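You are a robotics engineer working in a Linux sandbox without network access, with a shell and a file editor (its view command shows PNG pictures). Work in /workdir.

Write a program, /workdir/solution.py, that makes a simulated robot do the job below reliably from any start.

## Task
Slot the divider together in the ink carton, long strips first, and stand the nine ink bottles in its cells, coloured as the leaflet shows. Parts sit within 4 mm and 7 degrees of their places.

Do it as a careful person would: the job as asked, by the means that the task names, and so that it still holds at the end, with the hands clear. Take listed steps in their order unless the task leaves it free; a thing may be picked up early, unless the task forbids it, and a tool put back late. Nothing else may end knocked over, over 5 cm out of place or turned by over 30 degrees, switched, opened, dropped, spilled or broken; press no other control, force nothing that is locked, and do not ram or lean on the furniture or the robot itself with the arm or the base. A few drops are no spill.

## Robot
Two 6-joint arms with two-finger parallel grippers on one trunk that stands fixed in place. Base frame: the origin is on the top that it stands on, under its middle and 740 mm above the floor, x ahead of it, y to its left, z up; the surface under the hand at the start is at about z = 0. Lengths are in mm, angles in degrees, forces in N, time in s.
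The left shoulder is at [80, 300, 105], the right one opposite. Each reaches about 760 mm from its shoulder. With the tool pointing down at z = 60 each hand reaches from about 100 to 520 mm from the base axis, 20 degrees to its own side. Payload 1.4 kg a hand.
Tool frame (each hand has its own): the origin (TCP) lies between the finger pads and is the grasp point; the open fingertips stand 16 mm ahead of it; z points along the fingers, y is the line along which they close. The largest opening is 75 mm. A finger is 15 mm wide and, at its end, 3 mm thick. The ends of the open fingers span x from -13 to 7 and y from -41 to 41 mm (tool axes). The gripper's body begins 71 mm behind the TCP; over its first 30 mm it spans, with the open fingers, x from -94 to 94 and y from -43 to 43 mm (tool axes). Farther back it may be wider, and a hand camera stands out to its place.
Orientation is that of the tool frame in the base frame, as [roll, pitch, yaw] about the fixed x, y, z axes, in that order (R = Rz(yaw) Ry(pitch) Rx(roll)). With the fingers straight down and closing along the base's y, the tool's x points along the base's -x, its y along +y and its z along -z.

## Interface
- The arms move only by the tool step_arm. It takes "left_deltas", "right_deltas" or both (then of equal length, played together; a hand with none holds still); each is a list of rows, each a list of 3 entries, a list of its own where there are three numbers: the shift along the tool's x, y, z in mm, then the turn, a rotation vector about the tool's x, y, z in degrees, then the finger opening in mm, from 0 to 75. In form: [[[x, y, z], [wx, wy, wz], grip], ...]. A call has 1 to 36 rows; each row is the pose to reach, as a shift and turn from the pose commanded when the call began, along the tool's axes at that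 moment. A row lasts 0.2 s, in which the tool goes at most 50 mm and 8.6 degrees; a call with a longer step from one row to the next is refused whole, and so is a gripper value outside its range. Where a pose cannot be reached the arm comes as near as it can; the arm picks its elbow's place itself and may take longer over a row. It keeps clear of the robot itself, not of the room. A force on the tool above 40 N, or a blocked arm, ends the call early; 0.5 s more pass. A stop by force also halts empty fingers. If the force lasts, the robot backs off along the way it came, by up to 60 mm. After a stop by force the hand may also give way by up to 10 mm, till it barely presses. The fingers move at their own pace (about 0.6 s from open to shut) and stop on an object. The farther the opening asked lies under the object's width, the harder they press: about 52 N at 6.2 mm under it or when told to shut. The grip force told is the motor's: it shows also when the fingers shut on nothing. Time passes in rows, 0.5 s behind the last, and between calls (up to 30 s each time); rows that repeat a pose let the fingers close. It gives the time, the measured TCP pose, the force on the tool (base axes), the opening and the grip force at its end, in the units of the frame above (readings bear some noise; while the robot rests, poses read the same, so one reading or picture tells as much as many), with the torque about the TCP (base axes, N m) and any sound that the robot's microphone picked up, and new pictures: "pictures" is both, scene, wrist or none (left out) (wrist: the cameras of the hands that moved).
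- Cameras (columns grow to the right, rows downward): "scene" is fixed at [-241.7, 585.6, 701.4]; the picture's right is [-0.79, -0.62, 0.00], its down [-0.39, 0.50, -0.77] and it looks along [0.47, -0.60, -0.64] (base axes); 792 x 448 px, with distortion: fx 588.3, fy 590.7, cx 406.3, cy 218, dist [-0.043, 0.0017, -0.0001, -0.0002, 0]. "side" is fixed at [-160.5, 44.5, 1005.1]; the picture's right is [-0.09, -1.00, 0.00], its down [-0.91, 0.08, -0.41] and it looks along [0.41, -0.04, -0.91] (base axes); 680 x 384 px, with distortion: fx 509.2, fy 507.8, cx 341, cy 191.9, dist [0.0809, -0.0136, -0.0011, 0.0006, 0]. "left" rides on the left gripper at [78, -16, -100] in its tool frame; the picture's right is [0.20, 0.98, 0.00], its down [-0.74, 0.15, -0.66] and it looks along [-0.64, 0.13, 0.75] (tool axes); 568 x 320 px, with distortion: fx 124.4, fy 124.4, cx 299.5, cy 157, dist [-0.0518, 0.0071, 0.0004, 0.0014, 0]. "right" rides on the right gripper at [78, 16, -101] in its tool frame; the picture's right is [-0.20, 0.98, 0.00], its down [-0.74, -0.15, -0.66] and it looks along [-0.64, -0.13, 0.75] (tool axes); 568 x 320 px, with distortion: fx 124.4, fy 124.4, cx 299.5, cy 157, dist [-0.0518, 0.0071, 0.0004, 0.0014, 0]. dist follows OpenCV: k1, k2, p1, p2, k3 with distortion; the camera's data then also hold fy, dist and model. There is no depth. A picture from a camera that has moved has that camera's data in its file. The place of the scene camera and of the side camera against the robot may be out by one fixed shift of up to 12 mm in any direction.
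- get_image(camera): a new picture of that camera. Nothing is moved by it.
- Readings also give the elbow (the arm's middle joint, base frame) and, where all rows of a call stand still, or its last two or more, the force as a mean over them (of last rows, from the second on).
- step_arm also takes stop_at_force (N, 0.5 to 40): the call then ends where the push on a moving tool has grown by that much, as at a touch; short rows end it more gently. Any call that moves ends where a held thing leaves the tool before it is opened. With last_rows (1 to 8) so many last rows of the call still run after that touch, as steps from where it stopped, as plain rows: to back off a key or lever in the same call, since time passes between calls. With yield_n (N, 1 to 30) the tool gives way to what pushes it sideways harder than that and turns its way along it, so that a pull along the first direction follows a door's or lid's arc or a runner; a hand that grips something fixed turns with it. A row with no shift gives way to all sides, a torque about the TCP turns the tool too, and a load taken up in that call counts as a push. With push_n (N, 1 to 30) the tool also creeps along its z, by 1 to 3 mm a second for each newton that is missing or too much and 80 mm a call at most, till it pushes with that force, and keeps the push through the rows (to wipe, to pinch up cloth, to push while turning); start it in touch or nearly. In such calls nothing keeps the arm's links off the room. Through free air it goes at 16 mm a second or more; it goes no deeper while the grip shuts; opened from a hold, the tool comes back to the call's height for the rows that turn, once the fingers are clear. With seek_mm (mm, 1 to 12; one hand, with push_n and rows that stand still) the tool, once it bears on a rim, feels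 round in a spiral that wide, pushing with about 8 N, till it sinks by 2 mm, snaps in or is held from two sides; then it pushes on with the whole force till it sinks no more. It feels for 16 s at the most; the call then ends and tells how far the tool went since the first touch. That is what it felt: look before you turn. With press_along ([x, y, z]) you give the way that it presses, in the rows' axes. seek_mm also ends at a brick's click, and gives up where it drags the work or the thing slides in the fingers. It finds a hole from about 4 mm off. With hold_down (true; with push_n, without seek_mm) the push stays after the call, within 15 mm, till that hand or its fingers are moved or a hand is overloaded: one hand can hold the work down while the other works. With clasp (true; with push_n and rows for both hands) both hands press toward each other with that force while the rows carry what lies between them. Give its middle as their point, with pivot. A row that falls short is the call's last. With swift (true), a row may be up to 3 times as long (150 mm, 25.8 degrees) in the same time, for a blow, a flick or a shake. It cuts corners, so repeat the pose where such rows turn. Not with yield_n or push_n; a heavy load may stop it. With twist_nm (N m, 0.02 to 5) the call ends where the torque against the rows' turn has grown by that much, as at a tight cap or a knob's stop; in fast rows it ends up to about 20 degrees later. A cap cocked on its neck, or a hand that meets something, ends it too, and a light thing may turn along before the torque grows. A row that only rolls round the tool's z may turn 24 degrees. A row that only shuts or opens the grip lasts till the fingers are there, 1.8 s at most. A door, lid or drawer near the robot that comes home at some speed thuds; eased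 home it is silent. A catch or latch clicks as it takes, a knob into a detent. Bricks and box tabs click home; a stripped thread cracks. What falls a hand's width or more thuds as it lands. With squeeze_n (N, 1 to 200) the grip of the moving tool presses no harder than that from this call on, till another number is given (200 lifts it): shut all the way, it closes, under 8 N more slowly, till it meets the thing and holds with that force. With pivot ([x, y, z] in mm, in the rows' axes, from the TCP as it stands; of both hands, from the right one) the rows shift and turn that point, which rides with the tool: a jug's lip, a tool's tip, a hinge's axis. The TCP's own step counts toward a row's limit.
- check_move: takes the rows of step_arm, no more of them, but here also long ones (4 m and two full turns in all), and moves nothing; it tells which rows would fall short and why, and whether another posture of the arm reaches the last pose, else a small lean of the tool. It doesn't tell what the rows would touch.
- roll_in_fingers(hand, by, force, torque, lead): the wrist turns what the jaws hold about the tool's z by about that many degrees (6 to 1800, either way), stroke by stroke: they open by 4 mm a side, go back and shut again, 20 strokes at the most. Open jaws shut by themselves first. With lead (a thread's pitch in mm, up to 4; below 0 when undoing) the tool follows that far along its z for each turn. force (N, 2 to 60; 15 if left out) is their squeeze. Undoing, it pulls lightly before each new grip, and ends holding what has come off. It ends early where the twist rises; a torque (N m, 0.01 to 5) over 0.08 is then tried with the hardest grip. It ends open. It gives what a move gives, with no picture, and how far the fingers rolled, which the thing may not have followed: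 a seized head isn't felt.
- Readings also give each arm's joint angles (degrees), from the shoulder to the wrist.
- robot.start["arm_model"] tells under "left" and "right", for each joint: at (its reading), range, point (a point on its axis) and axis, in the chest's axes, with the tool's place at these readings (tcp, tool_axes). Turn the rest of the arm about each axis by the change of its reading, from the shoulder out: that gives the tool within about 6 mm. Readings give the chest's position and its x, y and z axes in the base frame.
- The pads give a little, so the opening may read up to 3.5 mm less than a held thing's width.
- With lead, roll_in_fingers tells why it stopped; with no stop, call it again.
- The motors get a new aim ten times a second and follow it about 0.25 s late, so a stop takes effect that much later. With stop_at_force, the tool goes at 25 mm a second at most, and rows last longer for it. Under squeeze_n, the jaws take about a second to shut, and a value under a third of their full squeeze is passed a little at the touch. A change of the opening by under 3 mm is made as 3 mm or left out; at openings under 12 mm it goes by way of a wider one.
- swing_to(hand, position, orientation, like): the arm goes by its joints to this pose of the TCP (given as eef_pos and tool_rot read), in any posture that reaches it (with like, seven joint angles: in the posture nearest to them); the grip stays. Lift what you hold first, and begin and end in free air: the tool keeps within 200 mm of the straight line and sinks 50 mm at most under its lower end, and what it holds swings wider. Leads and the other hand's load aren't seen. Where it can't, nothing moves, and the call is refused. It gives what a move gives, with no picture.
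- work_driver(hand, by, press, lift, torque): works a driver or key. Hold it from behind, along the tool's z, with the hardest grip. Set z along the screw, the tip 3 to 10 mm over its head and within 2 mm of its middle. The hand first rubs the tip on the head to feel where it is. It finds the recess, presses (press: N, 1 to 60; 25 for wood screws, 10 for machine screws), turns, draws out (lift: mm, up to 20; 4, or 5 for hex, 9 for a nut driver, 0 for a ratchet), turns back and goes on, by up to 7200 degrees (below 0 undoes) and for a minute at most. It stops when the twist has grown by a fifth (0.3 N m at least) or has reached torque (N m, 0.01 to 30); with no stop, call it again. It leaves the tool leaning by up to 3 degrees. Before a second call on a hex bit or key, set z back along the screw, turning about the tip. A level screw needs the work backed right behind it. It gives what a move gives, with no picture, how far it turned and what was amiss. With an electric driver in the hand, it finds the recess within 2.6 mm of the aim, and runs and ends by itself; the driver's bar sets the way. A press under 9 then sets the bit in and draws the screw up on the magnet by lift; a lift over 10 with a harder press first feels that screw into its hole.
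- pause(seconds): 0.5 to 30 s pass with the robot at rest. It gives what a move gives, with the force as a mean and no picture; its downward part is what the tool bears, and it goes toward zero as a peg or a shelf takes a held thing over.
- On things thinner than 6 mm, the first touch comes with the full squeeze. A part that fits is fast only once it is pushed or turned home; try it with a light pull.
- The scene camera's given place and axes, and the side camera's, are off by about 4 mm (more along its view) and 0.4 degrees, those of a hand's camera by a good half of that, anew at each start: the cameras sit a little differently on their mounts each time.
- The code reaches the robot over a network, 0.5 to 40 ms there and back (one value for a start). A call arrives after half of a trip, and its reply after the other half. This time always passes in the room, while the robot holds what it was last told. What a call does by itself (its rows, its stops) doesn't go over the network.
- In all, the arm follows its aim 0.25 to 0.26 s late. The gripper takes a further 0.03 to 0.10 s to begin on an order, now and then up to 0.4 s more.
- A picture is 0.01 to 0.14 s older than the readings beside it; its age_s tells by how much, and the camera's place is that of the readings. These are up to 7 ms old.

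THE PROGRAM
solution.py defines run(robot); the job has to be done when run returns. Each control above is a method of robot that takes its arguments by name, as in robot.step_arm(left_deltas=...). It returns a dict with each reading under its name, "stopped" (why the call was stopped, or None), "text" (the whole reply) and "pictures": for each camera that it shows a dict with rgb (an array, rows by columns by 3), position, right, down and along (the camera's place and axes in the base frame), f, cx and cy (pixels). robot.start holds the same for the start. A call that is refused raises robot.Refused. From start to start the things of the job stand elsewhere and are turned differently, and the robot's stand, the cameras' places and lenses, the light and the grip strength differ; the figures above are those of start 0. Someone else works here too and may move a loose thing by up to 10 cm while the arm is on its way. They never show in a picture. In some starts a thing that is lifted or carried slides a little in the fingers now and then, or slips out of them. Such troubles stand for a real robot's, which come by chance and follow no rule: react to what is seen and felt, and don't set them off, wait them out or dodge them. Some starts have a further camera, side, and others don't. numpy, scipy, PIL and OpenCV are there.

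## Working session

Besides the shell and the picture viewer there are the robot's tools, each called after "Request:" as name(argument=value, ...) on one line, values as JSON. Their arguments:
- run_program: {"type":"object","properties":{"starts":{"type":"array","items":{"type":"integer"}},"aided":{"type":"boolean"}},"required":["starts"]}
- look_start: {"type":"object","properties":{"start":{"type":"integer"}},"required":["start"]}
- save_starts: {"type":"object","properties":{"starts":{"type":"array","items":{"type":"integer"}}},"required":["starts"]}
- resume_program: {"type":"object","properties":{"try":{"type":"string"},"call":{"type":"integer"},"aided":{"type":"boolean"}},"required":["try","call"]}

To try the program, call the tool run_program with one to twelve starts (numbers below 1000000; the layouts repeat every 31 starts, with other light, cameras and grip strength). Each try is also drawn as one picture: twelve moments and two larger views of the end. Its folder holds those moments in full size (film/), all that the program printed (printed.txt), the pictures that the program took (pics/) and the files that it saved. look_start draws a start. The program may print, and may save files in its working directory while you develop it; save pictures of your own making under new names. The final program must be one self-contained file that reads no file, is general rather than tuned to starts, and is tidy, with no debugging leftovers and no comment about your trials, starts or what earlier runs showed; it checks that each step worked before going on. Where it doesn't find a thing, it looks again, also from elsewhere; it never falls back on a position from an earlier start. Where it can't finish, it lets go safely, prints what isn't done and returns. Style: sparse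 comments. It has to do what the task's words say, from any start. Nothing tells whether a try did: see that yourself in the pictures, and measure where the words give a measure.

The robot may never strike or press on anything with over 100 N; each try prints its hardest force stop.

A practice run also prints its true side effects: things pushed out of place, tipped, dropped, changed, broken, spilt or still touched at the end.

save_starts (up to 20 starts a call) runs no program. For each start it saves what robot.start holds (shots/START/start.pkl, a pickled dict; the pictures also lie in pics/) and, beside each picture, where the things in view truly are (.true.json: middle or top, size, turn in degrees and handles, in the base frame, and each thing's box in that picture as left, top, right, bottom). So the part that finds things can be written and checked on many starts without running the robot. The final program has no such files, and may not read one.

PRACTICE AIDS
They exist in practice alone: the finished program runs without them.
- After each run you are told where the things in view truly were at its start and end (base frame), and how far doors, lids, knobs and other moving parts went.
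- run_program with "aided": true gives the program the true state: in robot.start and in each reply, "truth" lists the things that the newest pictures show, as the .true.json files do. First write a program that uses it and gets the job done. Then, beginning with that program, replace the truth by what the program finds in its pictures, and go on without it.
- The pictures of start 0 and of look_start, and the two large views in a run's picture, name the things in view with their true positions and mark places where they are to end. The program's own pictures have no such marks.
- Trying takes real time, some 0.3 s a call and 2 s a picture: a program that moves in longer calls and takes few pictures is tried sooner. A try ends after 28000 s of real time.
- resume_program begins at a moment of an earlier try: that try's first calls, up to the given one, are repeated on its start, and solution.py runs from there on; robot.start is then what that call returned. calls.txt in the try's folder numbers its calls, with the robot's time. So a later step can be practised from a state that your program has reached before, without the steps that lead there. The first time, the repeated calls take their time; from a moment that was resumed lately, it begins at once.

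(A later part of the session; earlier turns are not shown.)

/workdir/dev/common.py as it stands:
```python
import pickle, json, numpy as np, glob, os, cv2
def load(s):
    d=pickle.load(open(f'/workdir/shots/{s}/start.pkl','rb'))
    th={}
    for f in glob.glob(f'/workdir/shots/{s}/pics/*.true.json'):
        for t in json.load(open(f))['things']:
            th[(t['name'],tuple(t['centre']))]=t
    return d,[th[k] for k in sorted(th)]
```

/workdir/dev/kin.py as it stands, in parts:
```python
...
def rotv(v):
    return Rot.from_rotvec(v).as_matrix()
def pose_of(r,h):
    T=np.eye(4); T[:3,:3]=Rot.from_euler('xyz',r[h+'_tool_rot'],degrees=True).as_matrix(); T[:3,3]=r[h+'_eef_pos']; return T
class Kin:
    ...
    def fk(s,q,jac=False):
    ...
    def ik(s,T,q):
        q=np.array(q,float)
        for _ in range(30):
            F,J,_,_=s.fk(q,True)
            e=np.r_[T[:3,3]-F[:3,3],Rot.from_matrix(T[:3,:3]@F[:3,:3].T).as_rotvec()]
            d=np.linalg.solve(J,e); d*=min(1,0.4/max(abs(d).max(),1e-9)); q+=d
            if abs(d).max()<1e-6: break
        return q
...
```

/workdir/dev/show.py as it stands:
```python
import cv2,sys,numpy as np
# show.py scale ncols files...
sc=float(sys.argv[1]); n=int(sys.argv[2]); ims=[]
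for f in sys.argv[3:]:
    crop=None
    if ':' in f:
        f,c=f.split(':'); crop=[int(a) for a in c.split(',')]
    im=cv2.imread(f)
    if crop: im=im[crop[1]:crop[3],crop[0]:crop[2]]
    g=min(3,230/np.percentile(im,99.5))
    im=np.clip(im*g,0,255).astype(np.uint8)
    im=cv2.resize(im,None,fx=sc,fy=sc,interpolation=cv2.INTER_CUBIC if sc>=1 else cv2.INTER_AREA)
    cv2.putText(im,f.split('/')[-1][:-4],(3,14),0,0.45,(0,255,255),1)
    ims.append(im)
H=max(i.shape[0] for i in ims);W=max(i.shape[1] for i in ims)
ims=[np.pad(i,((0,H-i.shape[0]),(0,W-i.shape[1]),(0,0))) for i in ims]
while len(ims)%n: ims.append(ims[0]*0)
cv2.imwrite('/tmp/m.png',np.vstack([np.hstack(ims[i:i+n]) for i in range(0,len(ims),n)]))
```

View /tmp/m.png

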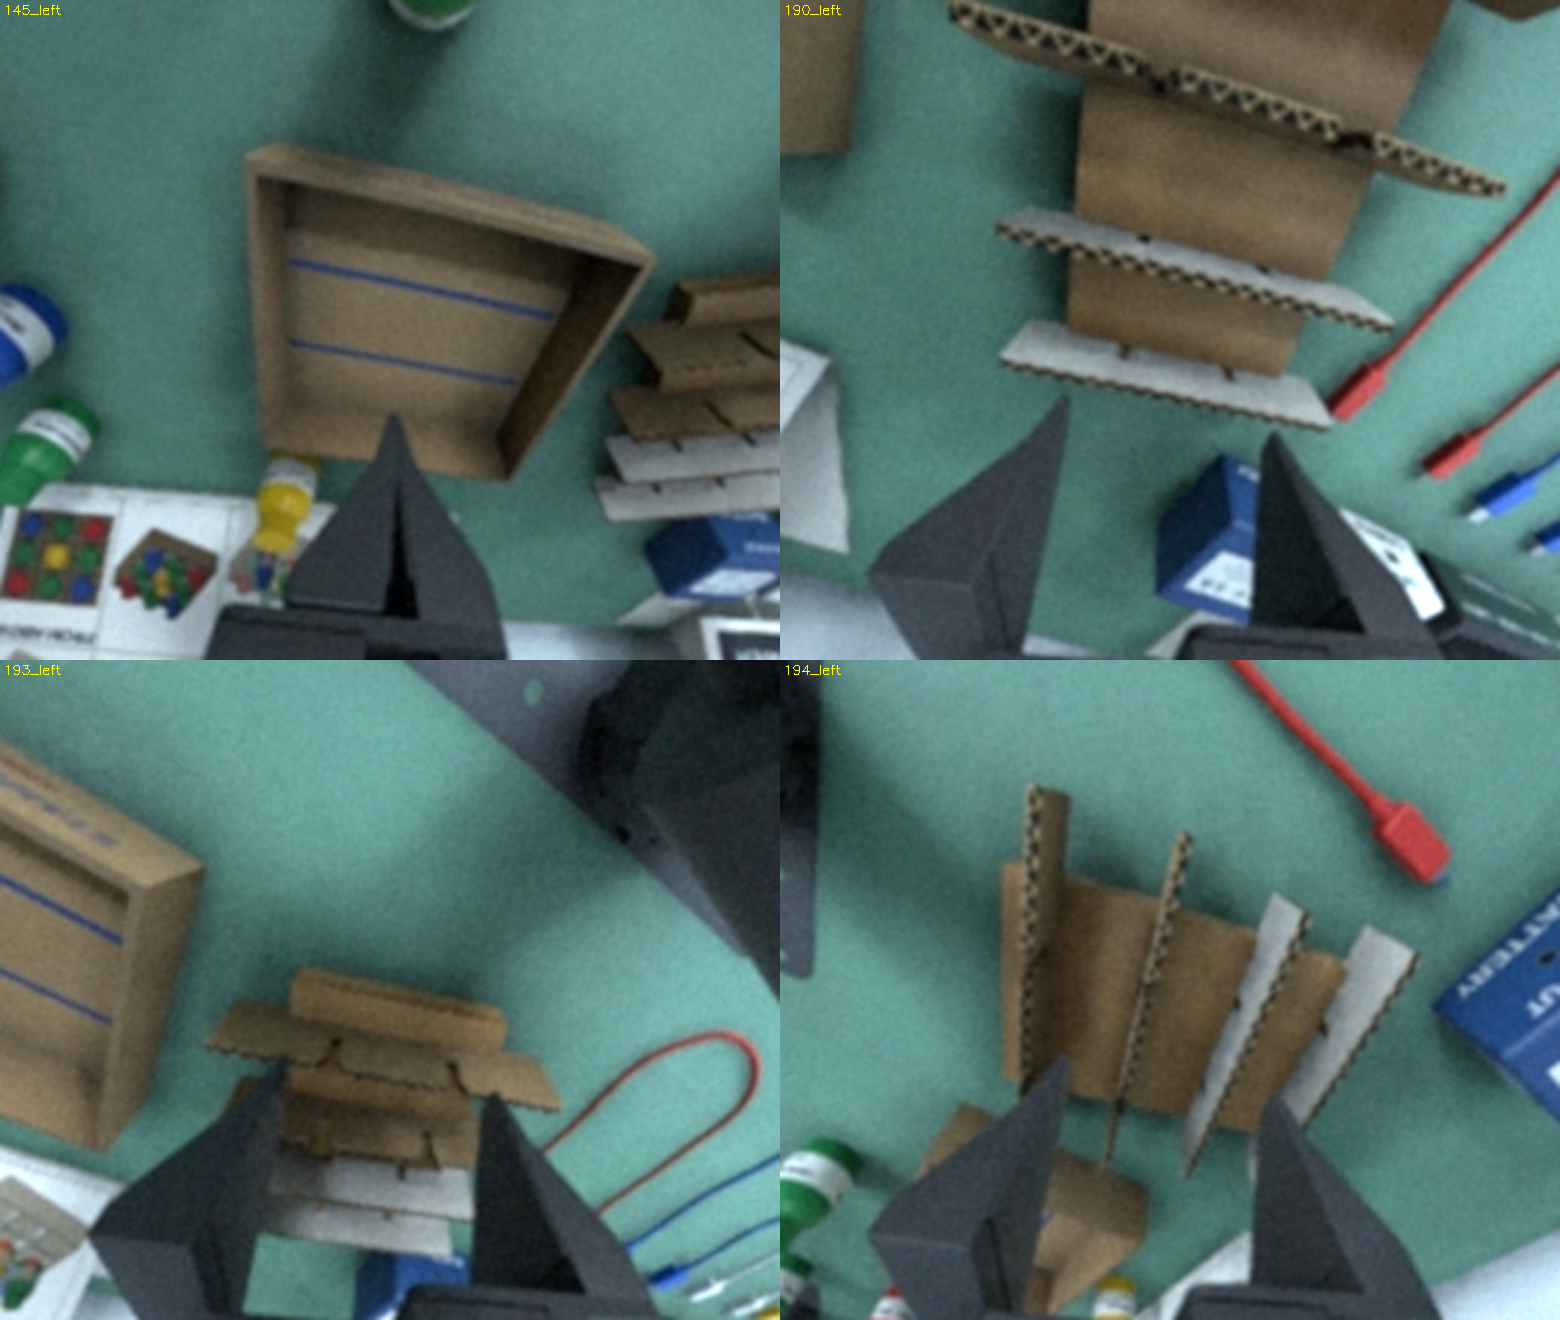

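```bash
cd /workdir/dev; cat > vis0.py <<'E'
import numpy as np, cv2
from scipy.ndimage import map_coordinates
from scipy.optimize import least_squares
from kin import *
def camT(p):
    T=np.eye(4); T[:3,:3]=Rot.from_matrix(np.array([p['right'],p['down'],p['along']]).T).as_matrix(); T[:3,3]=p['position']; return T
def proj(p,X):
    x=X[...,0]/X[...,2]; y=X[...,1]/X[...,2]; k1,k2,p1,p2,k3=p['dist']; r=x*x+y*y; g=1+r*(k1+r*(k2+r*k3))
    return np.stack([p['f']*(x*g+2*p1*x*y+p2*(r+2*x*x))+p['cx'],p['fy']*(y*g+p1*(r+2*y*y)+2*p2*x*y)+p['cy']],-1)
def tf(T,X): return X@T[:3,:3].T+T[:3,3]
def plane(x,y,yaw,z=0):
    T=np.eye(4); T[:3,:3]=rotv([0,0,np.radians(yaw)]); T[:3,3]=x,y,z; return T
def dT(v):
    T=np.eye(4); T[:3,:3]=rotv(v[3:6]); T[:3,3]=v[:3]; return T
def samp(img,uv):
    return np.stack([map_coordinates(img[...,c],[uv[...,1],uv[...,0]],order=1,mode='nearest') for c in range(img.shape[2])],-1)
def carton_edges(g,cam):
    a,b,H=81.5,72.5,50; w,yl,zf=g
    E=[]
    for ax,sg in [(0,1),(0,-1),(1,1),(1,-1)]:
        h=(a,b)[ax]; l=(b,a)[ax]; t=np.linspace(-l+7,l-7,22)
        def line(off,z):
            P=np.zeros((len(t),3)); P[:,ax]=sg*off; P[:,1-ax]=t; P[:,2]=z; return P
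        d=np.zeros(3); d[1-ax]=1
        out=cam[ax]*sg-h
        if out<-3: E.append(('sil',line(h,H),d))
        elif out>8: E.append(('sil',line(h,0),d))
        E.append(('in',line(h-w,H),d))
    for sg in (1,-1):
        t=np.linspace(-65,65,30); E.append(('blue',np.c_[t,0*t+sg*yl,0*t+zf],np.array([1.,0,0])))
    return E
def measure(p,img,Tco,E,rad):
    out=[]; s=np.arange(-rad-2,rad+2.01,0.25)
    for kind,P,d in E:
        uv=proj(p,tf(Tco,P)); t=proj(p,tf(Tco,P+d))-uv; t/=np.linalg.norm(t,axis=1)[:,None]; n=np.c_[-t[:,1],t[:,0]]
        pr=sum(samp(img,uv[:,None]+k*t[:,None]+s[None,:,None]*n[:,None]) for k in (-1.5,-.5,.5,1.5))/4
        if kind=='blue': 
            f=pr[...,2]-pr[...,0]; sc=np.zeros_like(f); sc[:,8:-8]=f[:,8:-8]-(f[:,:-16]+f[:,16:])/2; th=6
        else:
            f=pr[...,0]-pr[...,1] if kind=='sil' else pr.mean(-1)
            sc=np.zeros_like(f); sc[:,3:-3]=abs(f[:,6:]-f[:,:-6]); th=4
        sc[:,abs(s)>rad]=0
        i=sc.argmax(1); k=np.arange(len(i)); m=sc[k,i]; l=sc[k,np.maximum(i-2,0)]; r=sc[k,np.minimum(i+2,len(s)-1)]
        o=s[i]+0.5*(l-r)/np.minimum(l+r-2*m,-1e-6)*0.5
        ok=(m>th)&(abs(s[i])<rad-0.4)&(uv[:,1]>3)&(samp(p['mask'][...,None],uv)[:,0]<0.1)
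        out.append((uv+o[:,None]*n,n,ok))
    return out
def fit(p,Tco,g,rads=(12,8,4,2,1.5,1.5)):
    img=cv2.GaussianBlur(p['rgb'].astype(np.float32),(0,0),0.6)
    c=p['rgb'].astype(np.float32); c=cv2.GaussianBlur(c,(0,0),1.5)
    m=((c.max(2)-c.min(2))<0.25*c.max(2)+3)&(c.max(2)<55); m[:125]=0
    p['mask']=cv2.dilate(m.astype(np.float32),np.ones((7,7)))
    for rad in rads:
        E=carton_edges(g,np.linalg.inv(Tco)[:3,3])
        if rad>3: E=[e for e in E if e[0]!='in']
        M=measure(p,img,Tco,E,rad)
        def res(v):
            T=Tco@dT(v)
            return np.concatenate([((proj(p,tf(T,e[1]))-m[0])*m[1]).sum(1)[m[2]] for e,m in zip(E,M)]+[v[:3]/30,v[3:]/0.2])
        r=least_squares(res,np.zeros(6),loss='cauchy',f_scale=max(0.3,rad/6),x_scale=[1,1,1,.01,.01,.01]); Tco=Tco@dT(r.x)
    return Tco,E,M,r.fun
E
cat > z.py <<'E'
from vis0 import *
import pickle
np.set_printoptions(suppress=True,linewidth=200,precision=2)
log=pickle.load(open('../runs/006_start0/log.pkl','rb'))
K=Kin(log[0][2],'left'); W=plane(249,81,-94); g=(4,23.5,4)
D=[];ims=[]
corr=np.eye(4)
for tag,C,r in log[1:]:
    if tag not in('rnd','hyst'): continue
    p=r['pictures']['left']; Tc=camT(p); T=pose_of(r,'left')
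    Tco,E,M,f=fit(p,np.linalg.inv(Tc@corr)@W,g)
    Ttrue=W@np.linalg.inv(Tco); X=np.linalg.inv(T)@Tc
    if not D: corr=np.linalg.inv(Tc)@Ttrue; print(X)
    Tt=Ttrue@np.linalg.inv(X)
    q=K.ik(T,K.q(r,'left')); qc=K.ik(C,q); qt=K.ik(Tt,q)
    print(tag,len(f),np.median(abs(f)).round(2),Tt[:3,3]-T[:3,3],Rot.from_matrix(Tt[:3,:3]@T[:3,:3].T).as_rotvec(degrees=True),np.degrees(qt-q),np.sign(qc-q).astype(int))
    D.append(dict(p=p,Tco=Tco,M=M,q=q,qc=qc,T=T,X=X,C=C,E=E))
    im=cv2.resize(np.clip(p['rgb'][:200,180:420,::-1]*1.8,0,255).astype(np.uint8),None,fx=3,fy=3,interpolation=cv2.INTER_CUBIC)
    for e,m in zip(E,M):
        for u,ok in zip(proj(p,tf(Tco,e[1])),m[2]): cv2.circle(im,(int((u[0]-180+.5)*3),int((u[1]+.5)*3)),1,(0,255,255) if ok else (0,0,255),-1)
    ims.append(im)
pickle.dump(D,open('D.pkl','wb'))
cv2.imwrite('/tmp/m.png',np.hstack([ims[0],ims[9]]))
E
python3 z.py
```

```text
[[   0.2    -0.74   -0.64   76.23]
 [   0.98    0.15    0.13  -17.5 ]
 [   0.     -0.66    0.75 -100.09]
 [   0.      0.      0.      1.  ]]
rnd 111 0.1 [-1.7   1.27 -2.1 ] [ 1.55 -0.92  0.55] [ 0.87 -0.09  0.4   0.09  1.75  1.41] [ 1 -1  1 -1 -1  1]
rnd 156 0.1 [-4.47  0.56 -0.57] [ 0.48 -0.38  0.11] [ 0.89 -0.72  0.81 -0.01  0.81  0.85] [-1 -1  1 -1  1 -1]
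rnd 107 0.05 [-2.73  1.28 -1.34] [ 0.73 -0.59  0.11] [ 0.79 -0.53  0.69 -0.05  1.04  0.78] [-1 -1  1  1 -1  1]
rnd 123 0.07 [-2.68  2.82 -1.15] [ 0.03 -1.02  0.58] [ 0.39 -1.46  1.97 -1.16  0.85  0.92] [ 1  1 -1  1 -1 -1]
rnd 140 0.12 [-3.41 -1.03 -0.17] [ 1.11 -0.68  0.32] [ 1.27 -0.21  0.17  0.26  1.37  1.51] [-1 -1  1  1  1  1]
rnd 131 0.1 [-3.05  0.32 -1.69] [ 1.5  -0.59  0.61] [1.14 0.23 0.06 0.62 1.56 1.63] [-1  1 -1 -1  1  1]
rnd 134 0.06 [-3.45  0.5   0.22] [ 0.65 -0.64  0.26] [ 0.84 -0.67  0.67 -0.01  1.02  0.99] [ 1 -1  1 -1 -1 -1]
rnd 142 0.09 [-2.78  1.14 -1.09] [ 0.24 -0.71  0.48] [ 0.55 -0.86  1.2  -0.54  0.7   1.03] [ 1  1 -1  1  1  1]
rnd 136 0.06 [-6.35  1.35 -1.22] [ 0.25 -2.04  0.36] [ 1.49 -2.46  2.93 -2.01  1.79  1.68] [-1 -1  1 -1 -1 -1]
rnd 149 0.08 [-4.07  2.22 -1.63] [ 0.02 -0.58  0.21] [ 0.67 -1.16  1.59 -0.66  0.64  0.78] [ 1 -1  1  1  1  1]
rnd 133 0.07 [-4.1   1.11 -1.63] [ 0.25 -1.06  0.15] [ 0.95 -1.09  1.64 -0.88  1.02  1.09] [-1  1 -1  1 -1  1]
rnd 146 0.08 [-3.57 -0.28 -0.87] [ 0.21 -1.13  0.35] [ 0.87 -1.05  1.51 -1.06  0.95  1.25] [-1  1 -1 -1 -1 -1]
rnd 154 0.09 [-2.68  0.04 -1.12] [ 0.15 -1.03  0.2 ] [ 0.65 -1.07  1.51 -1.1   0.79  0.88] [-1 -1 -1  1 -1  1]
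rnd 122 0.09 [-2.34  0.45  0.16] [ 0.98 -0.11  0.2 ] [ 0.67  0.02 -0.13  0.67  0.81  0.88] [-1 -1  1 -1  1  1]
rnd 130 0.08 [-3.05  1.1  -0.66] [ 0.06 -0.79  0.62] [ 0.5  -1.05  1.37 -0.69  0.63  1.13] [ 1  1 -1  1  1 -1]
rnd 127 0.1 [-2.71  0.99 -0.78] [ 0.97 -0.36  0.1 ] [ 0.66 -0.32  0.36  0.24  1.03  0.68] [-1 -1  1 -1 -1  1]
rnd 128 0.06 [-5.42  1.19 -1.05] [ 0.53 -1.36  0.54] [ 1.25 -1.57  2.   -1.08  1.56  1.61] [ 1 -1  1 -1  1 -1]
rnd 141 0.09 [-1.96 -0.31 -0.61] [ 0.92 -0.52  0.19] [ 0.74 -0.1   0.15  0.16  1.01  0.96] [-1  1 -1  1 -1  1]
rnd 134 0.06 [-5.11  2.81 -1.18] [ 0.29 -1.9   0.69] [ 1.18 -2.27  2.72 -1.77  1.83  1.64] [ 1 -1  1 -1 -1 -1]
rnd 139 0.08 [-3.22  0.89 -0.17] [ 0.38 -0.17 -0.06] [ 0.56 -0.52  0.49  0.19  0.49  0.41] [-1 -1  1  1  1  1]
rnd 134 0.08 [-3.68  2.58 -1.32] [-0.31 -0.74  0.47] [ 0.39 -1.58  1.87 -0.95  0.48  0.81] [ 1  1 -1  1  1 -1]
rnd 106 0.08 [-3.04  1.16 -2.24] [ 1.18 -0.79  0.23] [ 1.05 -0.29  0.68  0.05  1.45  1.2 ] [-1  1 -1  1 -1  1]
rnd 101 0.06 [-3.    0.46 -0.45] [ 1.5  -0.52  0.43] [ 1.11  0.   -0.08  0.74  1.56  1.43] [-1  1 -1 -1 -1 -1]
rnd 129 0.05 [-2.64  1.14 -1.59] [ 1.02 -0.47  0.5 ] [ 0.89 -0.19  0.43  0.33  1.22  1.26] [ 1 -1  1 -1  1  1]
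rnd 167 0.1 [-2.24  0.9  -1.01] [ 0.53 -0.97  0.64] [ 0.59 -0.77  1.21 -0.64  1.08  1.23] [ 1  1 -1  1 -1 -1]
rnd 141 0.11 [-5.14  2.3  -2.25] [ 0.04 -0.87  0.44] [ 0.86 -1.38  2.24 -1.23  0.8   1.27] [ 1 -1  1 -1  1 -1]
rnd 114 0.06 [-2.81  0.4  -1.33] [ 1.02 -0.6   0.32] [ 1.02 -0.18  0.41  0.22  1.13  1.36] [-1 -1  1 -1  1  1]
rnd 157 0.11 [-2.83 -0.38 -0.55] [ 0.41 -0.89  0.37] [ 0.77 -0.7   0.94 -0.51  0.89  1.17] [-1  1 -1  1 -1 -1]
rnd 122 0.06 [-2.11  0.53 -0.94] [ 1.06 -0.32  0.64] [ 0.7   0.18 -0.    0.63  0.97  1.34] [ 1 -1  1  1  1  1]
rnd 140 0.1 [-1.69  1.7   0.11] [ 0.65 -0.09  0.37] [ 0.24 -0.3   0.21  0.38  0.62  0.56] [-1 -1  1 -1 -1 -1]
hyst 118 0.11 [-3.12  1.03 -0.35] [ 0.48 -0.74  0.33] [ 0.66 -0.83  1.01 -0.35  0.87  0.98] [-1  1  1 -1 -1 -1]
hyst 89 0.1 [-1.56  0.71 -1.01] [ 0.54 -0.68  0.5 ] [ 0.47 -0.46  0.72 -0.37  0.84  0.98] [-1 -1 -1  1  1  1]
hyst 118 0.1 [-3.07  1.14 -0.39] [ 0.45 -0.76  0.28] [ 0.64 -0.86  1.06 -0.39  0.86  0.91] [-1  1  1 -1 -1 -1]
hyst 89 0.11 [-1.76  1.18 -1.07] [ 0.43 -0.63  0.48] [ 0.38 -0.6   0.91 -0.46  0.73  0.88] [-1 -1 -1  1  1  1]
```

View /tmp/m.png

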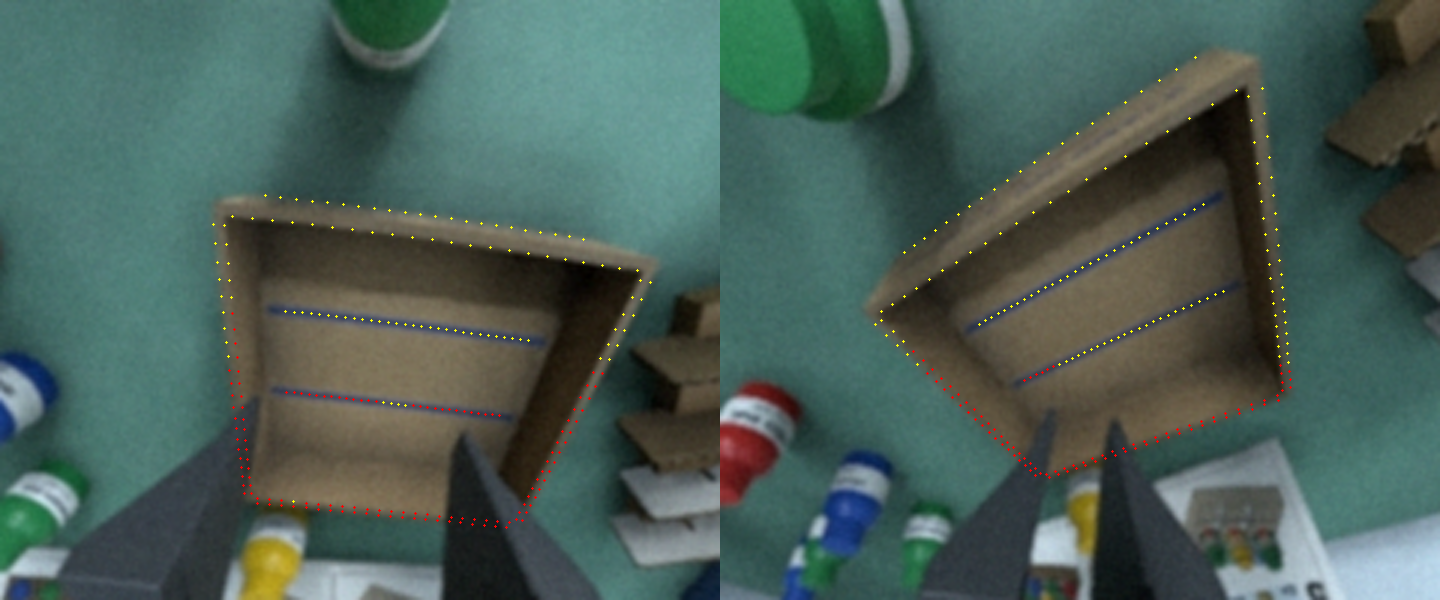

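```bash
cd /workdir/dev; cat > z.py <<'E'
from vis0 import *
from common import *
np.set_printoptions(suppress=True,linewidth=200,precision=2)
Xs={'left':[],'right':[]}; A={'left':[],'right':[]}
for s in sorted(int(a) for a in os.listdir('../shots')):
    d,th=load(s)
    for h in Xs:
        p=d['pictures'][h]; X=np.linalg.inv(pose_of(d,h))@camT(p); Xs[h].append(X)
        g=p['rgb'].astype(np.float32); A[h].append(g/g.mean()*90)
for h in Xs:
    X=np.array(Xs[h]); Rm=Rot.from_matrix(X[:,:3,:3]).mean()
    print(h,X[:,:3,3].mean(0),X[:,:3,3].std(0),(Rm.inv()*Rot.from_matrix(X[:,:3,:3])).as_rotvec(degrees=True).std(0)); print(np.array2string(Rm.as_matrix().T,precision=4)); print(X[:4,:3,3])
ims=[]
for h in A:
    ims.append(np.hstack([cv2.resize(np.clip(a[120:230,190:400,::-1]*1.3,0,255).astype(np.uint8),None,fx=3.5,fy=3.5,interpolation=cv2.INTER_CUBIC) for a in (np.mean(A[h],0),A[h][2])]))
cv2.imwrite('/tmp/m.png',np.vstack(ims))
E
python3 z.py
```

```text
left [  78.05  -16.06 -100.22] [1.29 1.4  0.14] [0.05 0.05 0.06]
[[ 0.203   0.9792  0.0002]
 [-0.7384  0.1532 -0.6568]
 [-0.6431  0.1332  0.7541]]
[[  76.54  -17.83 -100.09]
 [  77.21  -14.38 -100.44]
 [  77.22  -14.42 -100.02]
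 [  76.01  -16.49 -100.14]]
right [  78.1    16.22 -100.94] [0.46 0.42 0.18] [0.05 0.06 0.06]
[[-0.2028  0.9792  0.0003]
 [-0.7385 -0.1527 -0.6567]
 [-0.643  -0.1334  0.7541]]
[[  78.17   15.57 -101.14]
 [  77.62   16.45 -100.59]
 [  77.49   16.61 -100.99]
 [  77.72   15.65 -100.95]]
```

View /tmp/m.png

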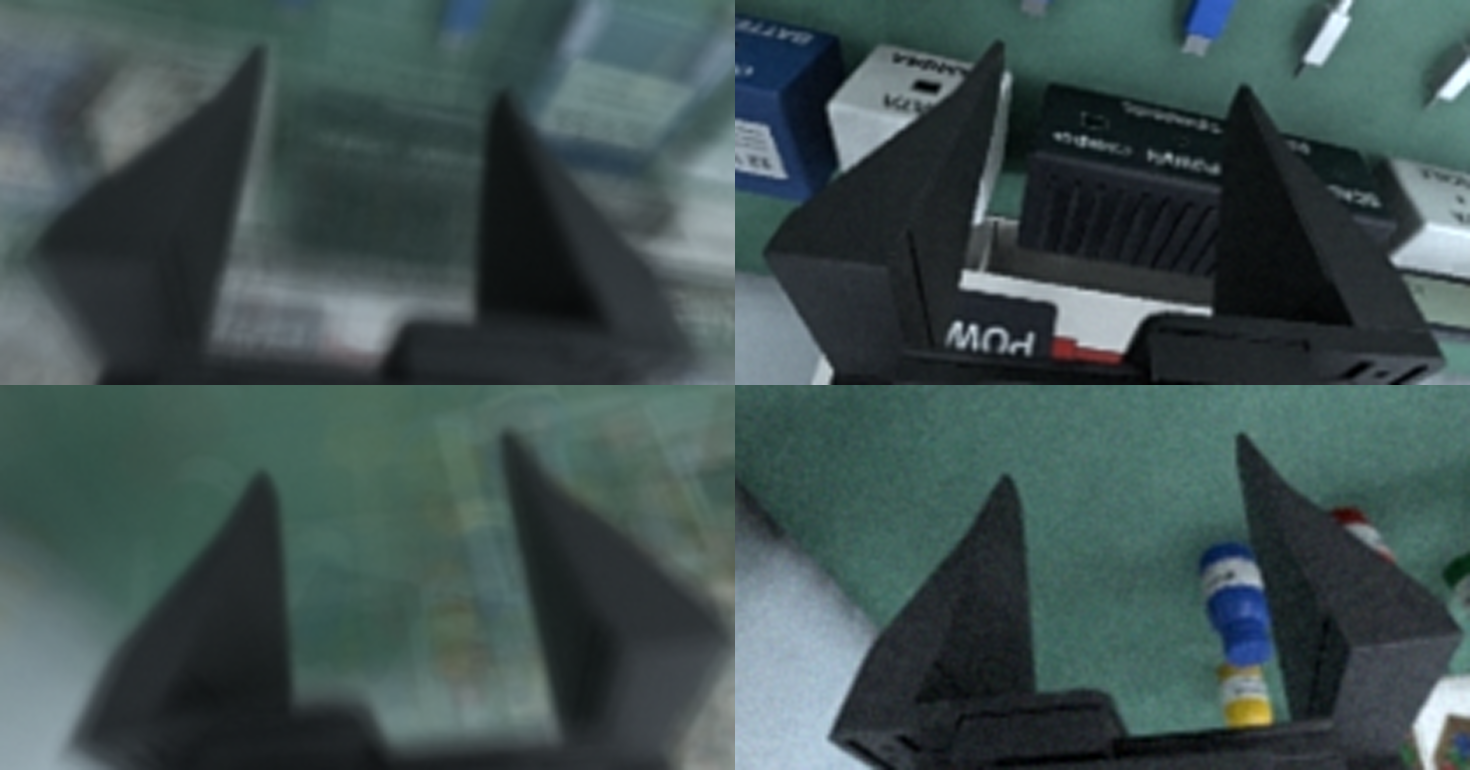

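```bash
cd /workdir; cat > dev/exp.py <<'E'
import numpy as np, pickle
from kin import *
def mk(p,rpy):
    T=np.eye(4); T[:3,:3]=Rot.from_euler('xyz',rpy,degrees=True).as_matrix(); T[:3,3]=p; return T
def aim(p,az,tilt,roll=0):
    T=np.eye(4); T[:3,:3]=rotv([0,0,np.radians(az)])@rotv([0,-np.radians(tilt),0])@np.diag([-1.,1,-1])@rotv([0,0,np.radians(roll)]); T[:3,3]=p; return T
LOG=[]
class A:
    def __init__(s,robot,h):
        s.r=robot; s.h=h; s.K=Kin(robot.start,h); s.g=75; s.last=robot.start
    def swing(s,T):
        r=s.r.swing_to(hand=s.h,position=T[:3,3].tolist(),orientation=Rot.from_matrix(T[:3,:3]).as_euler('xyz',degrees=True).tolist()); s.C=T; s.last=r; return r
    @property
    def T(s): return pose_of(s.last,s.h)
    @property
    def q(s): return s.K.ik(s.T,s.K.q(s.last,s.h))
    def rows(s,Ts,tag='',**k):
        I=np.linalg.inv(s.C); rows=[[(I@T)[:3,3].tolist(),Rot.from_matrix((I@T)[:3,:3]).as_rotvec(degrees=True).tolist(),s.g] for T in Ts]
        r=s.r.step_arm(**{s.h+'_deltas':rows},**k); s.C=Ts[-1]; s.last=r; LOG.append((tag,s.h,s.C,r))
        if r['stopped']: print(tag,r['stopped'])
        return r
    def go(s,T,tag='',hold=0,step=35,**k):
        D=np.linalg.inv(s.C)@T; v=Rot.from_matrix(D[:3,:3]).as_rotvec()
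        n=int(max(np.linalg.norm(D[:3,3])/step,np.degrees(np.linalg.norm(v))/7))+1; Ts=[]
        for i in range(1,n+1):
            E=np.eye(4); E[:3,:3]=rotv(v*i/n); E[:3,3]=D[:3,3]*i/n; Ts.append(s.C@E)
        return s.rows(Ts+[Ts[-1]]*hold,tag,**k)
def err(T,G): return np.r_[T[:3,3]-G[:3,3],Rot.from_matrix(T[:3,:3]@G[:3,:3].T).as_rotvec(degrees=True)]
E
cat > solution.py <<'E'
import sys; sys.path.insert(0,'/workdir/dev')
from exp import *
np.set_printoptions(suppress=True,linewidth=200,precision=2)
def run(robot):
    L=A(robot,'left'); R=A(robot,'right'); K=L.K
    L.swing(aim([280,100,120],-40,0,0))
    rng=np.random.default_rng(0)
    band=np.radians([.3,.95,.8,.6,.7,.65]); bias=np.radians([0,-.25,.15,-.15,0,0])
    for mode in ('play','dither'):
        E=[]
        for t in range(10):
            G=aim(np.array([280,100,120])+rng.uniform(-6,6,3),-40+rng.uniform(-2,2),rng.uniform(-2,2)); qg=K.ik(G,L.q); e=[]
            if mode=='play':
                qc=K.ik(L.C,L.q); prev=np.zeros(6)
                for it in range(6):
                    d=qg-L.q; sg=np.sign(d)*(abs(d)>np.radians(0.08))
                    qc=np.where(sg==0,qc-prev*band*0.4*(prev!=0),np.where(sg==prev,qc+d*0.9,qg+bias+sg*band*0.75)); prev=sg
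                    L.rows([K.fk(qc)],'play'); e.append(err(L.T,G))
            else:
                b=bias.copy()
                for it in range(3):
                    L.rows([K.fk(qg+b+band*a*(-1)**i) for i,a in enumerate(np.r_[np.linspace(2.0,0.7,12),0])],'dither'); e.append(err(L.T,G)); b+=0.8*(qg-L.q)
                    print('   b',np.degrees(b))
            E.append(e)
        print(mode); print(np.sqrt((np.array(E)**2).mean(0)))
    R.swing(aim([60+390*np.cos(1.0),-300+390*np.sin(1.0),250],57,90))
    for az,g in [(-33,75),(-33,4),(57,4),(57,75),(-123,30)]:
        L.g=g; L.go(aim([330,130,135],az,0),hold=4)
        for c in ('right','scene','side'): LOG.append(('pic',c,L.T,robot.get_image(camera=c)))
    pickle.dump(LOG,open('log.pkl','wb'))
E
```

```text
(no output)
```

Request:
run_program(starts=[0], aided=true)

```text
start 0: the program crashed; ended at 45 s after 62 calls; force stops 0; side effects: none; picture: runs/007_start0/film.png
truly, at the start (base frame, mm): ink carton middle [249.0, 81.0, 25.0], turned -94.0 degrees; long divider strip middle [205.0, 268.0, 33.0], turned -73.0 degrees; short divider strip middle [289.0, 294.0, 33.0], turned -73.0 degrees; long divider strip middle [247.0, 281.0, 33.0], turned -73.0 degrees; short divider strip middle [331.0, 307.0, 33.0], turned -73.0 degrees; red ink bottle middle [155.0, -352.0, 40.0], turned 166.0 degrees; green ink bottle middle [111.0, 61.0, 40.0], turned -39.0 degrees; blue ink bottle middle [270.0, -154.0, 40.0], turned 172.0 degrees; green ink bottle middle [354.0, -168.0, 40.0], turned -59.0 degrees; yellow ink bottle middle [379.0, 2.0, 40.0], turned 78.0 degrees; green ink bottle middle [72.0, -153.0, 40.0], turned -4.0 degrees; blue ink bottle middle [328.0, -330.0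, 40.0], turned 88.0 degrees; green ink bottle middle [303.0, -246.0, 40.0], turned -103.0 degrees; red ink bottle middle [187.0, -150.0, 40.0], turned -90.0 degrees; strip stand middle [268.0, 288.0, 11.0], turned -73.0 degrees; red plug middle [303.0, 402.0, 7.0], turned -90.0 degrees
truly, at the end (base frame, mm): ink carton middle [249.0, 81.0, 25.0], turned -94.0 degrees; long divider strip middle [205.0, 268.0, 33.0], turned -73.0 degrees; short divider strip middle [289.0, 294.0, 33.0], turned -73.0 degrees; long divider strip middle [247.0, 281.0, 33.0], turned -73.0 degrees; short divider strip middle [331.0, 307.0, 33.0], turned -73.0 degrees; red ink bottle middle [155.0, -352.0, 40.0], turned 166.0 degrees; green ink bottle middle [111.0, 61.0, 40.0], turned -39.0 degrees; blue ink bottle middle [270.0, -154.0, 40.0], turned 172.0 degrees; green ink bottle middle [354.0, -168.0, 40.0], turned -59.0 degrees; yellow ink bottle middle [379.0, 2.0, 40.0], turned 78.0 degrees; green ink bottle middle [72.0, -153.0, 40.0], turned -4.0 degrees; blue ink bottle middle [328.0, -330.0, 40.0], turned 88.0 degrees; green ink bottle middle [303.0, -246.0, 40.0], turned -103.0 degrees; red ink bottle middle [187.0, -150.0, 40.0], turned -90.0 degrees; strip stand middle [268.0, 288.0, 11.0], turned -73.0 degrees; ink carton leaflet middle [530.0, -53.0, 133.0], turned -88.0 degrees
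play
[[1.16 0.99 1.97 0.26 0.37 0.39]
 [0.97 0.61 0.81 0.22 0.29 0.25]
 [0.5  0.51 0.36 0.14 0.16 0.16]
 [0.45 0.39 0.65 0.13 0.15 0.1 ]
 [0.44 0.37 0.46 0.11 0.13 0.07]
 [0.51 0.57 0.55 0.11 0.11 0.06]]
Traceback (most recent call last):
  File "solution.py", line 22, in run
    L.rows([K.fk(qg+b+band*a*(-1)**i) for i,a in enumerate(np.r_[np.linspace(2.0,0.7,12),0])],'dither'); e.append(err(L.T,G)); b+=0.8*(qg-L.q)
    ~~~~~~^^^^^^^^^^^^^^^^^^^^^^^^^^^^^^^^^^^^^^^^^^^^^^^^^^^^^^^^^^^^^^^^^^^^^^^^^^^^^^^^^^^^^^^^^^^^^
  File "/workdir/dev/exp.py", line 19, in rows
    r=s.r.step_arm(**{s.h+'_deltas':rows},**k); s.C=Ts[-1]; s.last=r; LOG.append((tag,s.h,s.C,r))
Refused: row 2 steps farther than a row can; nothing moved
```

```bash
cd /workdir/dev; R=$(ls -d ../runs/*_start0 | tail -1); echo $R; F=($(ls $R/pics/*right.png)); python3 show.py 2.5 3 ${F[1]}:170,0,430,220 ${F[2]}:170,0,430,220 ${F[3]}:170,0,430,220 ${F[4]}:170,0,430,220 ${F[5]}:170,0,430,220 $(ls $R/pics/*scene.png|tail -1):200,60,460,280
```

```text
../runs/007_start0[ WARN:0@0.017] global loadsave.cpp:275 findDecoder imread_(''): can't open/read file: check file path/integrity
Traceback (most recent call last):
  File "/workdir/dev/show.py", line 9, in <module>
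    if crop: im=im[crop[1]:crop[3],crop[0]:crop[2]]
                ~~^^^^^^^^^^^^^^^^^^^^^^^^^^^^^^^^^
TypeError: 'NoneType' object is not subscriptable
```

View /tmp/m.png

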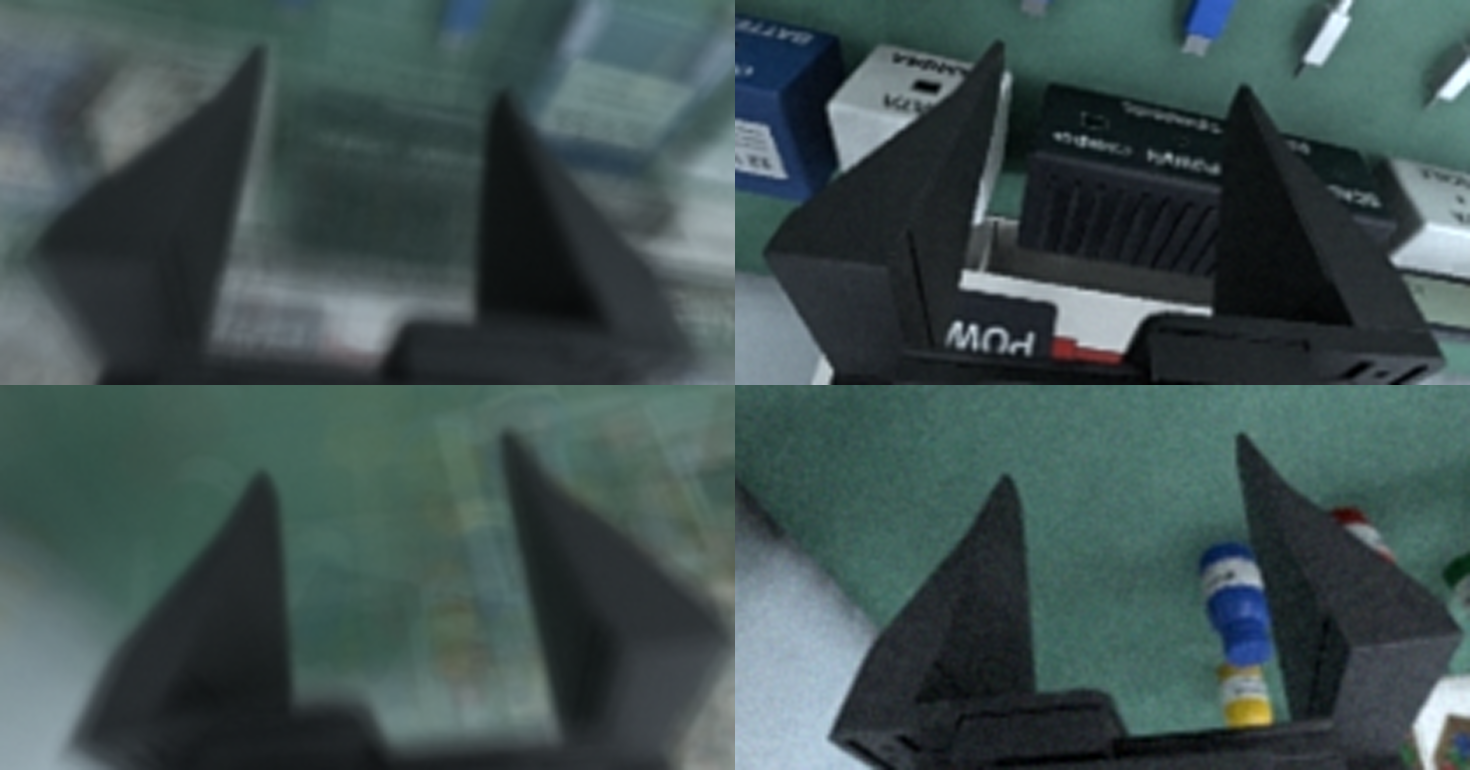

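```bash
cd /workdir; cat > solution.py <<'E'
import sys; sys.path.insert(0,'/workdir/dev')
from exp import *
np.set_printoptions(suppress=True,linewidth=200,precision=2)
def run(robot):
    L=A(robot,'left'); R=A(robot,'right'); K=L.K
    def pic(*cs):
        for c in cs: LOG.append(('pic',c,(L.T,R.T),robot.get_image(camera=c)))
    L.swing(aim([330,130,135],-33,0))
    R.swing(aim([60+390*np.cos(1.0),-300+390*np.sin(1.0),250],57,90))
    for az,g in [(-33,75),(-33,4),(57,4),(57,75)]:
        L.g=g; L.go(aim([330,130,135],az,0),hold=4); pic('right')
    L.g=28; L.go(aim([247,281,120],-73,0),hold=4); pic('left')
    L.go(aim([247,281,80],-73,0),hold=2); pic('left')
    L.go(aim([247,281,50],-73,0),hold=2,step=10); pic('left')
    L.g=0; r=L.go(L.C,hold=5,squeeze_n=15); print(r['text']); pic('left')
    L.go(aim([247,281,140],-73,0),hold=2,step=10); pic('left')
    L.go(aim([300,110,140],-33,0),hold=2); pic('left','right')
    L.go(aim([270,60,160],-33,0),hold=2); pic('left','right')
    print(LOG[-1][3]['truth'])
    pickle.dump(LOG,open('log.pkl','wb'))
E
```

```text
(no output)
```

Request:
run_program(starts=[0], aided=true)

```text
start 0: the program ran to its end; ended at 30 s after 26 calls; force stops 0; side effects: long strip is still touched; picture: runs/008_start0/film.png
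truly, at the start (base frame, mm): ink carton middle [249.0, 81.0, 25.0], turned -94.0 degrees; long divider strip middle [205.0, 268.0, 33.0], turned -73.0 degrees; short divider strip middle [289.0, 294.0, 33.0], turned -73.0 degrees; long divider strip middle [247.0, 281.0, 33.0], turned -73.0 degrees; short divider strip middle [331.0, 307.0, 33.0], turned -73.0 degrees; red ink bottle middle [155.0, -352.0, 40.0], turned 166.0 degrees; green ink bottle middle [111.0, 61.0, 40.0], turned -39.0 degrees; blue ink bottle middle [270.0, -154.0, 40.0], turned 172.0 degrees; green ink bottle middle [354.0, -168.0, 40.0], turned -59.0 degrees; yellow ink bottle middle [379.0, 2.0, 40.0], turned 78.0 degrees; green ink bottle middle [72.0, -153.0, 40.0], turned -4.0 degrees; blue ink bottle middle [328.0, -330.0, 40.0], turned 88.0 degrees; green ink bottle middle [303.0, -246.0, 40.0], turned -103.0 degrees; red ink bottle middle [187.0, -150.0, 40.0], turned -90.0 degrees; strip stand middle [268.0, 288.0, 11.0], turned -73.0 degrees; red plug middle [303.0, 402.0, 7.0], turned -90.0 degrees
truly, at the end (base frame, mm): ink carton middle [249.0, 81.0, 25.0], turned -94.0 degrees; long divider strip middle [205.0, 268.0, 33.0], turned -73.0 degrees; short divider strip middle [289.0, 295.0, 33.0], turned -73.0 degrees; long divider strip middle [284.0, 84.0, 140.0], turned -29.0 degrees; short divider strip middle [331.0, 308.0, 33.0], turned -73.0 degrees; red ink bottle middle [155.0, -352.0, 40.0], turned 166.0 degrees; green ink bottle middle [111.0, 61.0, 40.0], turned -39.0 degrees; blue ink bottle middle [270.0, -154.0, 40.0], turned 172.0 degrees; green ink bottle middle [354.0, -168.0, 40.0], turned -59.0 degrees; yellow ink bottle middle [379.0, 2.0, 40.0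], turned 78.0 degrees; green ink bottle middle [72.0, -153.0, 40.0], turned -4.0 degrees; blue ink bottle middle [328.0, -330.0, 40.0], turned 88.0 degrees; green ink bottle middle [303.0, -246.0, 40.0], turned -103.0 degrees; red ink bottle middle [187.0, -150.0, 40.0], turned -90.0 degrees; strip stand middle [268.0, 288.0, 11.0], turned -72.0 degrees; ink carton leaflet middle [530.0, -53.0, 133.0], turned -88.0 degrees
, -23.5, 90.0, 0.3]
right_elbow: [8.0, -381.0, 342.0]
left joints allow a turn about the tool's z of: [60.0, -190.0]
chest position: [-0.1, 0.2, 105.0]
chest axes: [[1.0, 0.0, 0.0], [0.0, 1.0, 0.0], [0.0, 0.0, 1.0]]
[{'name': 'ink carton', 'centre': [249.0, 81.0, 25.0], 'size': [163.0, 145.0, 50.0], 'yaw': -94.0, 'tilt': 0, 'foot_top_z': [0.0, 50.0]}, {'name': 'long divider strip', 'centre': [205.0, 268.0, 33.0], 'size': [153.0, 4.0, 42.0], 'yaw': -73.0, 'tilt': 0, 'foot_top_z': [12.0, 54.0]}, {'name': 'short divider strip', 'centre': [289.0, 295.0, 33.0], 'size': [135.0, 4.0, 42.0], 'yaw': -73.0, 'tilt': 0, 'foot_top_z': [12.0, 54.0]}, {'name': 'long divider strip', 'centre': [284.0, 84.0, 140.0], 'size': [153.0, 4.0, 42.0], 'yaw': -29.0, 'tilt': 4, 'foot_top_z': [119.0, 162.0]}, {'name': 'short divider strip', 'centre': [331.0, 308.0, 33.0], 'size': [135.0, 4.0, 42.0], 'yaw': -73.0, 'tilt': 0, 'foot_top_z': [12.0, 54.0]}, {'name': 'red ink bottle', 'centre': [155.0, -352.0, 40.0], 'size': [40.0, 40.0, 79.0], 'yaw': 166.0, 'tilt': 0, 'foot_top_z': [0.0, 79.0]}, {'name': 'green ink bottle', 'centre': [111.0, 61.0, 40.0], 'size': [40.0, 40.0, 79.0], 'yaw': -39.0, 'tilt': 0, 'foot_top_z': [0.0, 79.0]}, {'name': 'blue ink bottle', 'centre': [270.0, -154.0, 40.0], 'size': [40.0, 40.0, 79.0], 'yaw': 172.0, 'tilt': 0, 'foot_top_z': [0.0, 79.0]}, {'name': 'green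 ink bottle', 'centre': [354.0, -168.0, 40.0], 'size': [40.0, 40.0, 79.0], 'yaw': -59.0, 'tilt': 0, 'foot_top_z': [0.0, 79.0]}, {'name': 'yellow ink bottle', 'centre': [379.0, 2.0, 40.0], 'size': [40.0, 40.0, 79.0], 'yaw': 78.0, 'tilt': 0, 'foot_top_z': [0.0, 79.0]}, {'name': 'green ink bottle', 'centre': [72.0, -153.0, 40.0], 'size': [40.0, 40.0, 79.0], 'yaw': -4.0, 'tilt': 0, 'foot_top_z': [0.0, 79.0]}, {'name': 'blue ink bottle', 'centre': [328.0, -330.0, 40.0], 'size': [40.0, 40.0, 79.0], 'yaw': 88.0, 'tilt': 0, 'foot_top_z': [0.0, 79.0]}, {'name': 'green ink bottle', 'centre': [303.0, -246.0, 40.0], 'size': [40.0, 40.0, 79.0], 'yaw': -103.0, 'tilt': 0, 'foot_top_z': [0.0, 79.0]}, {'name': 'red ink bottle', 'centre': [187.0, -150.0, 40.0], 'size': [40.0, 40.0, 79.0], 'yaw': -90.0, 'tilt': 0, 'foot_top_z': [0.0, 79.0]}, {'name': 'strip stand', 'centre': [268.0, 288.0, 11.0], 'size': [100.0, 170.0, 22.0], 'yaw': -72.0, 'tilt': 0, 'foot_top_z': [0.0, 22.0]}, {'name': 'ink carton leaflet', 'centre': [530.0, -53.0, 133.0], 'size': [420.0, 193.0, 265.0], 'yaw': -88.0, 'tilt': 0, 'foot_top_z': [0.0, 265.0]}]
```

```bash
cd /workdir/dev; R=$(ls -d ../runs/*_start0 | tail -1); F=($(ls $R/pics/*right.png)); G=($(ls $R/pics/*left.png)); echo ${#F[@]} ${#G[@]}; python3 show.py 3 3 ${F[1]}:210,0,410,150 ${F[2]}:210,0,410,150 ${F[3]}:210,0,410,150 ${F[4]}:210,0,410,150 ${F[5]}:210,0,410,150 ${F[6]}:210,0,410,150 ${G[3]}:210,0,410,180 ${G[4]}:210,0,410,180 ${G[7]}:210,0,410,180
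```

```text
7 8
```

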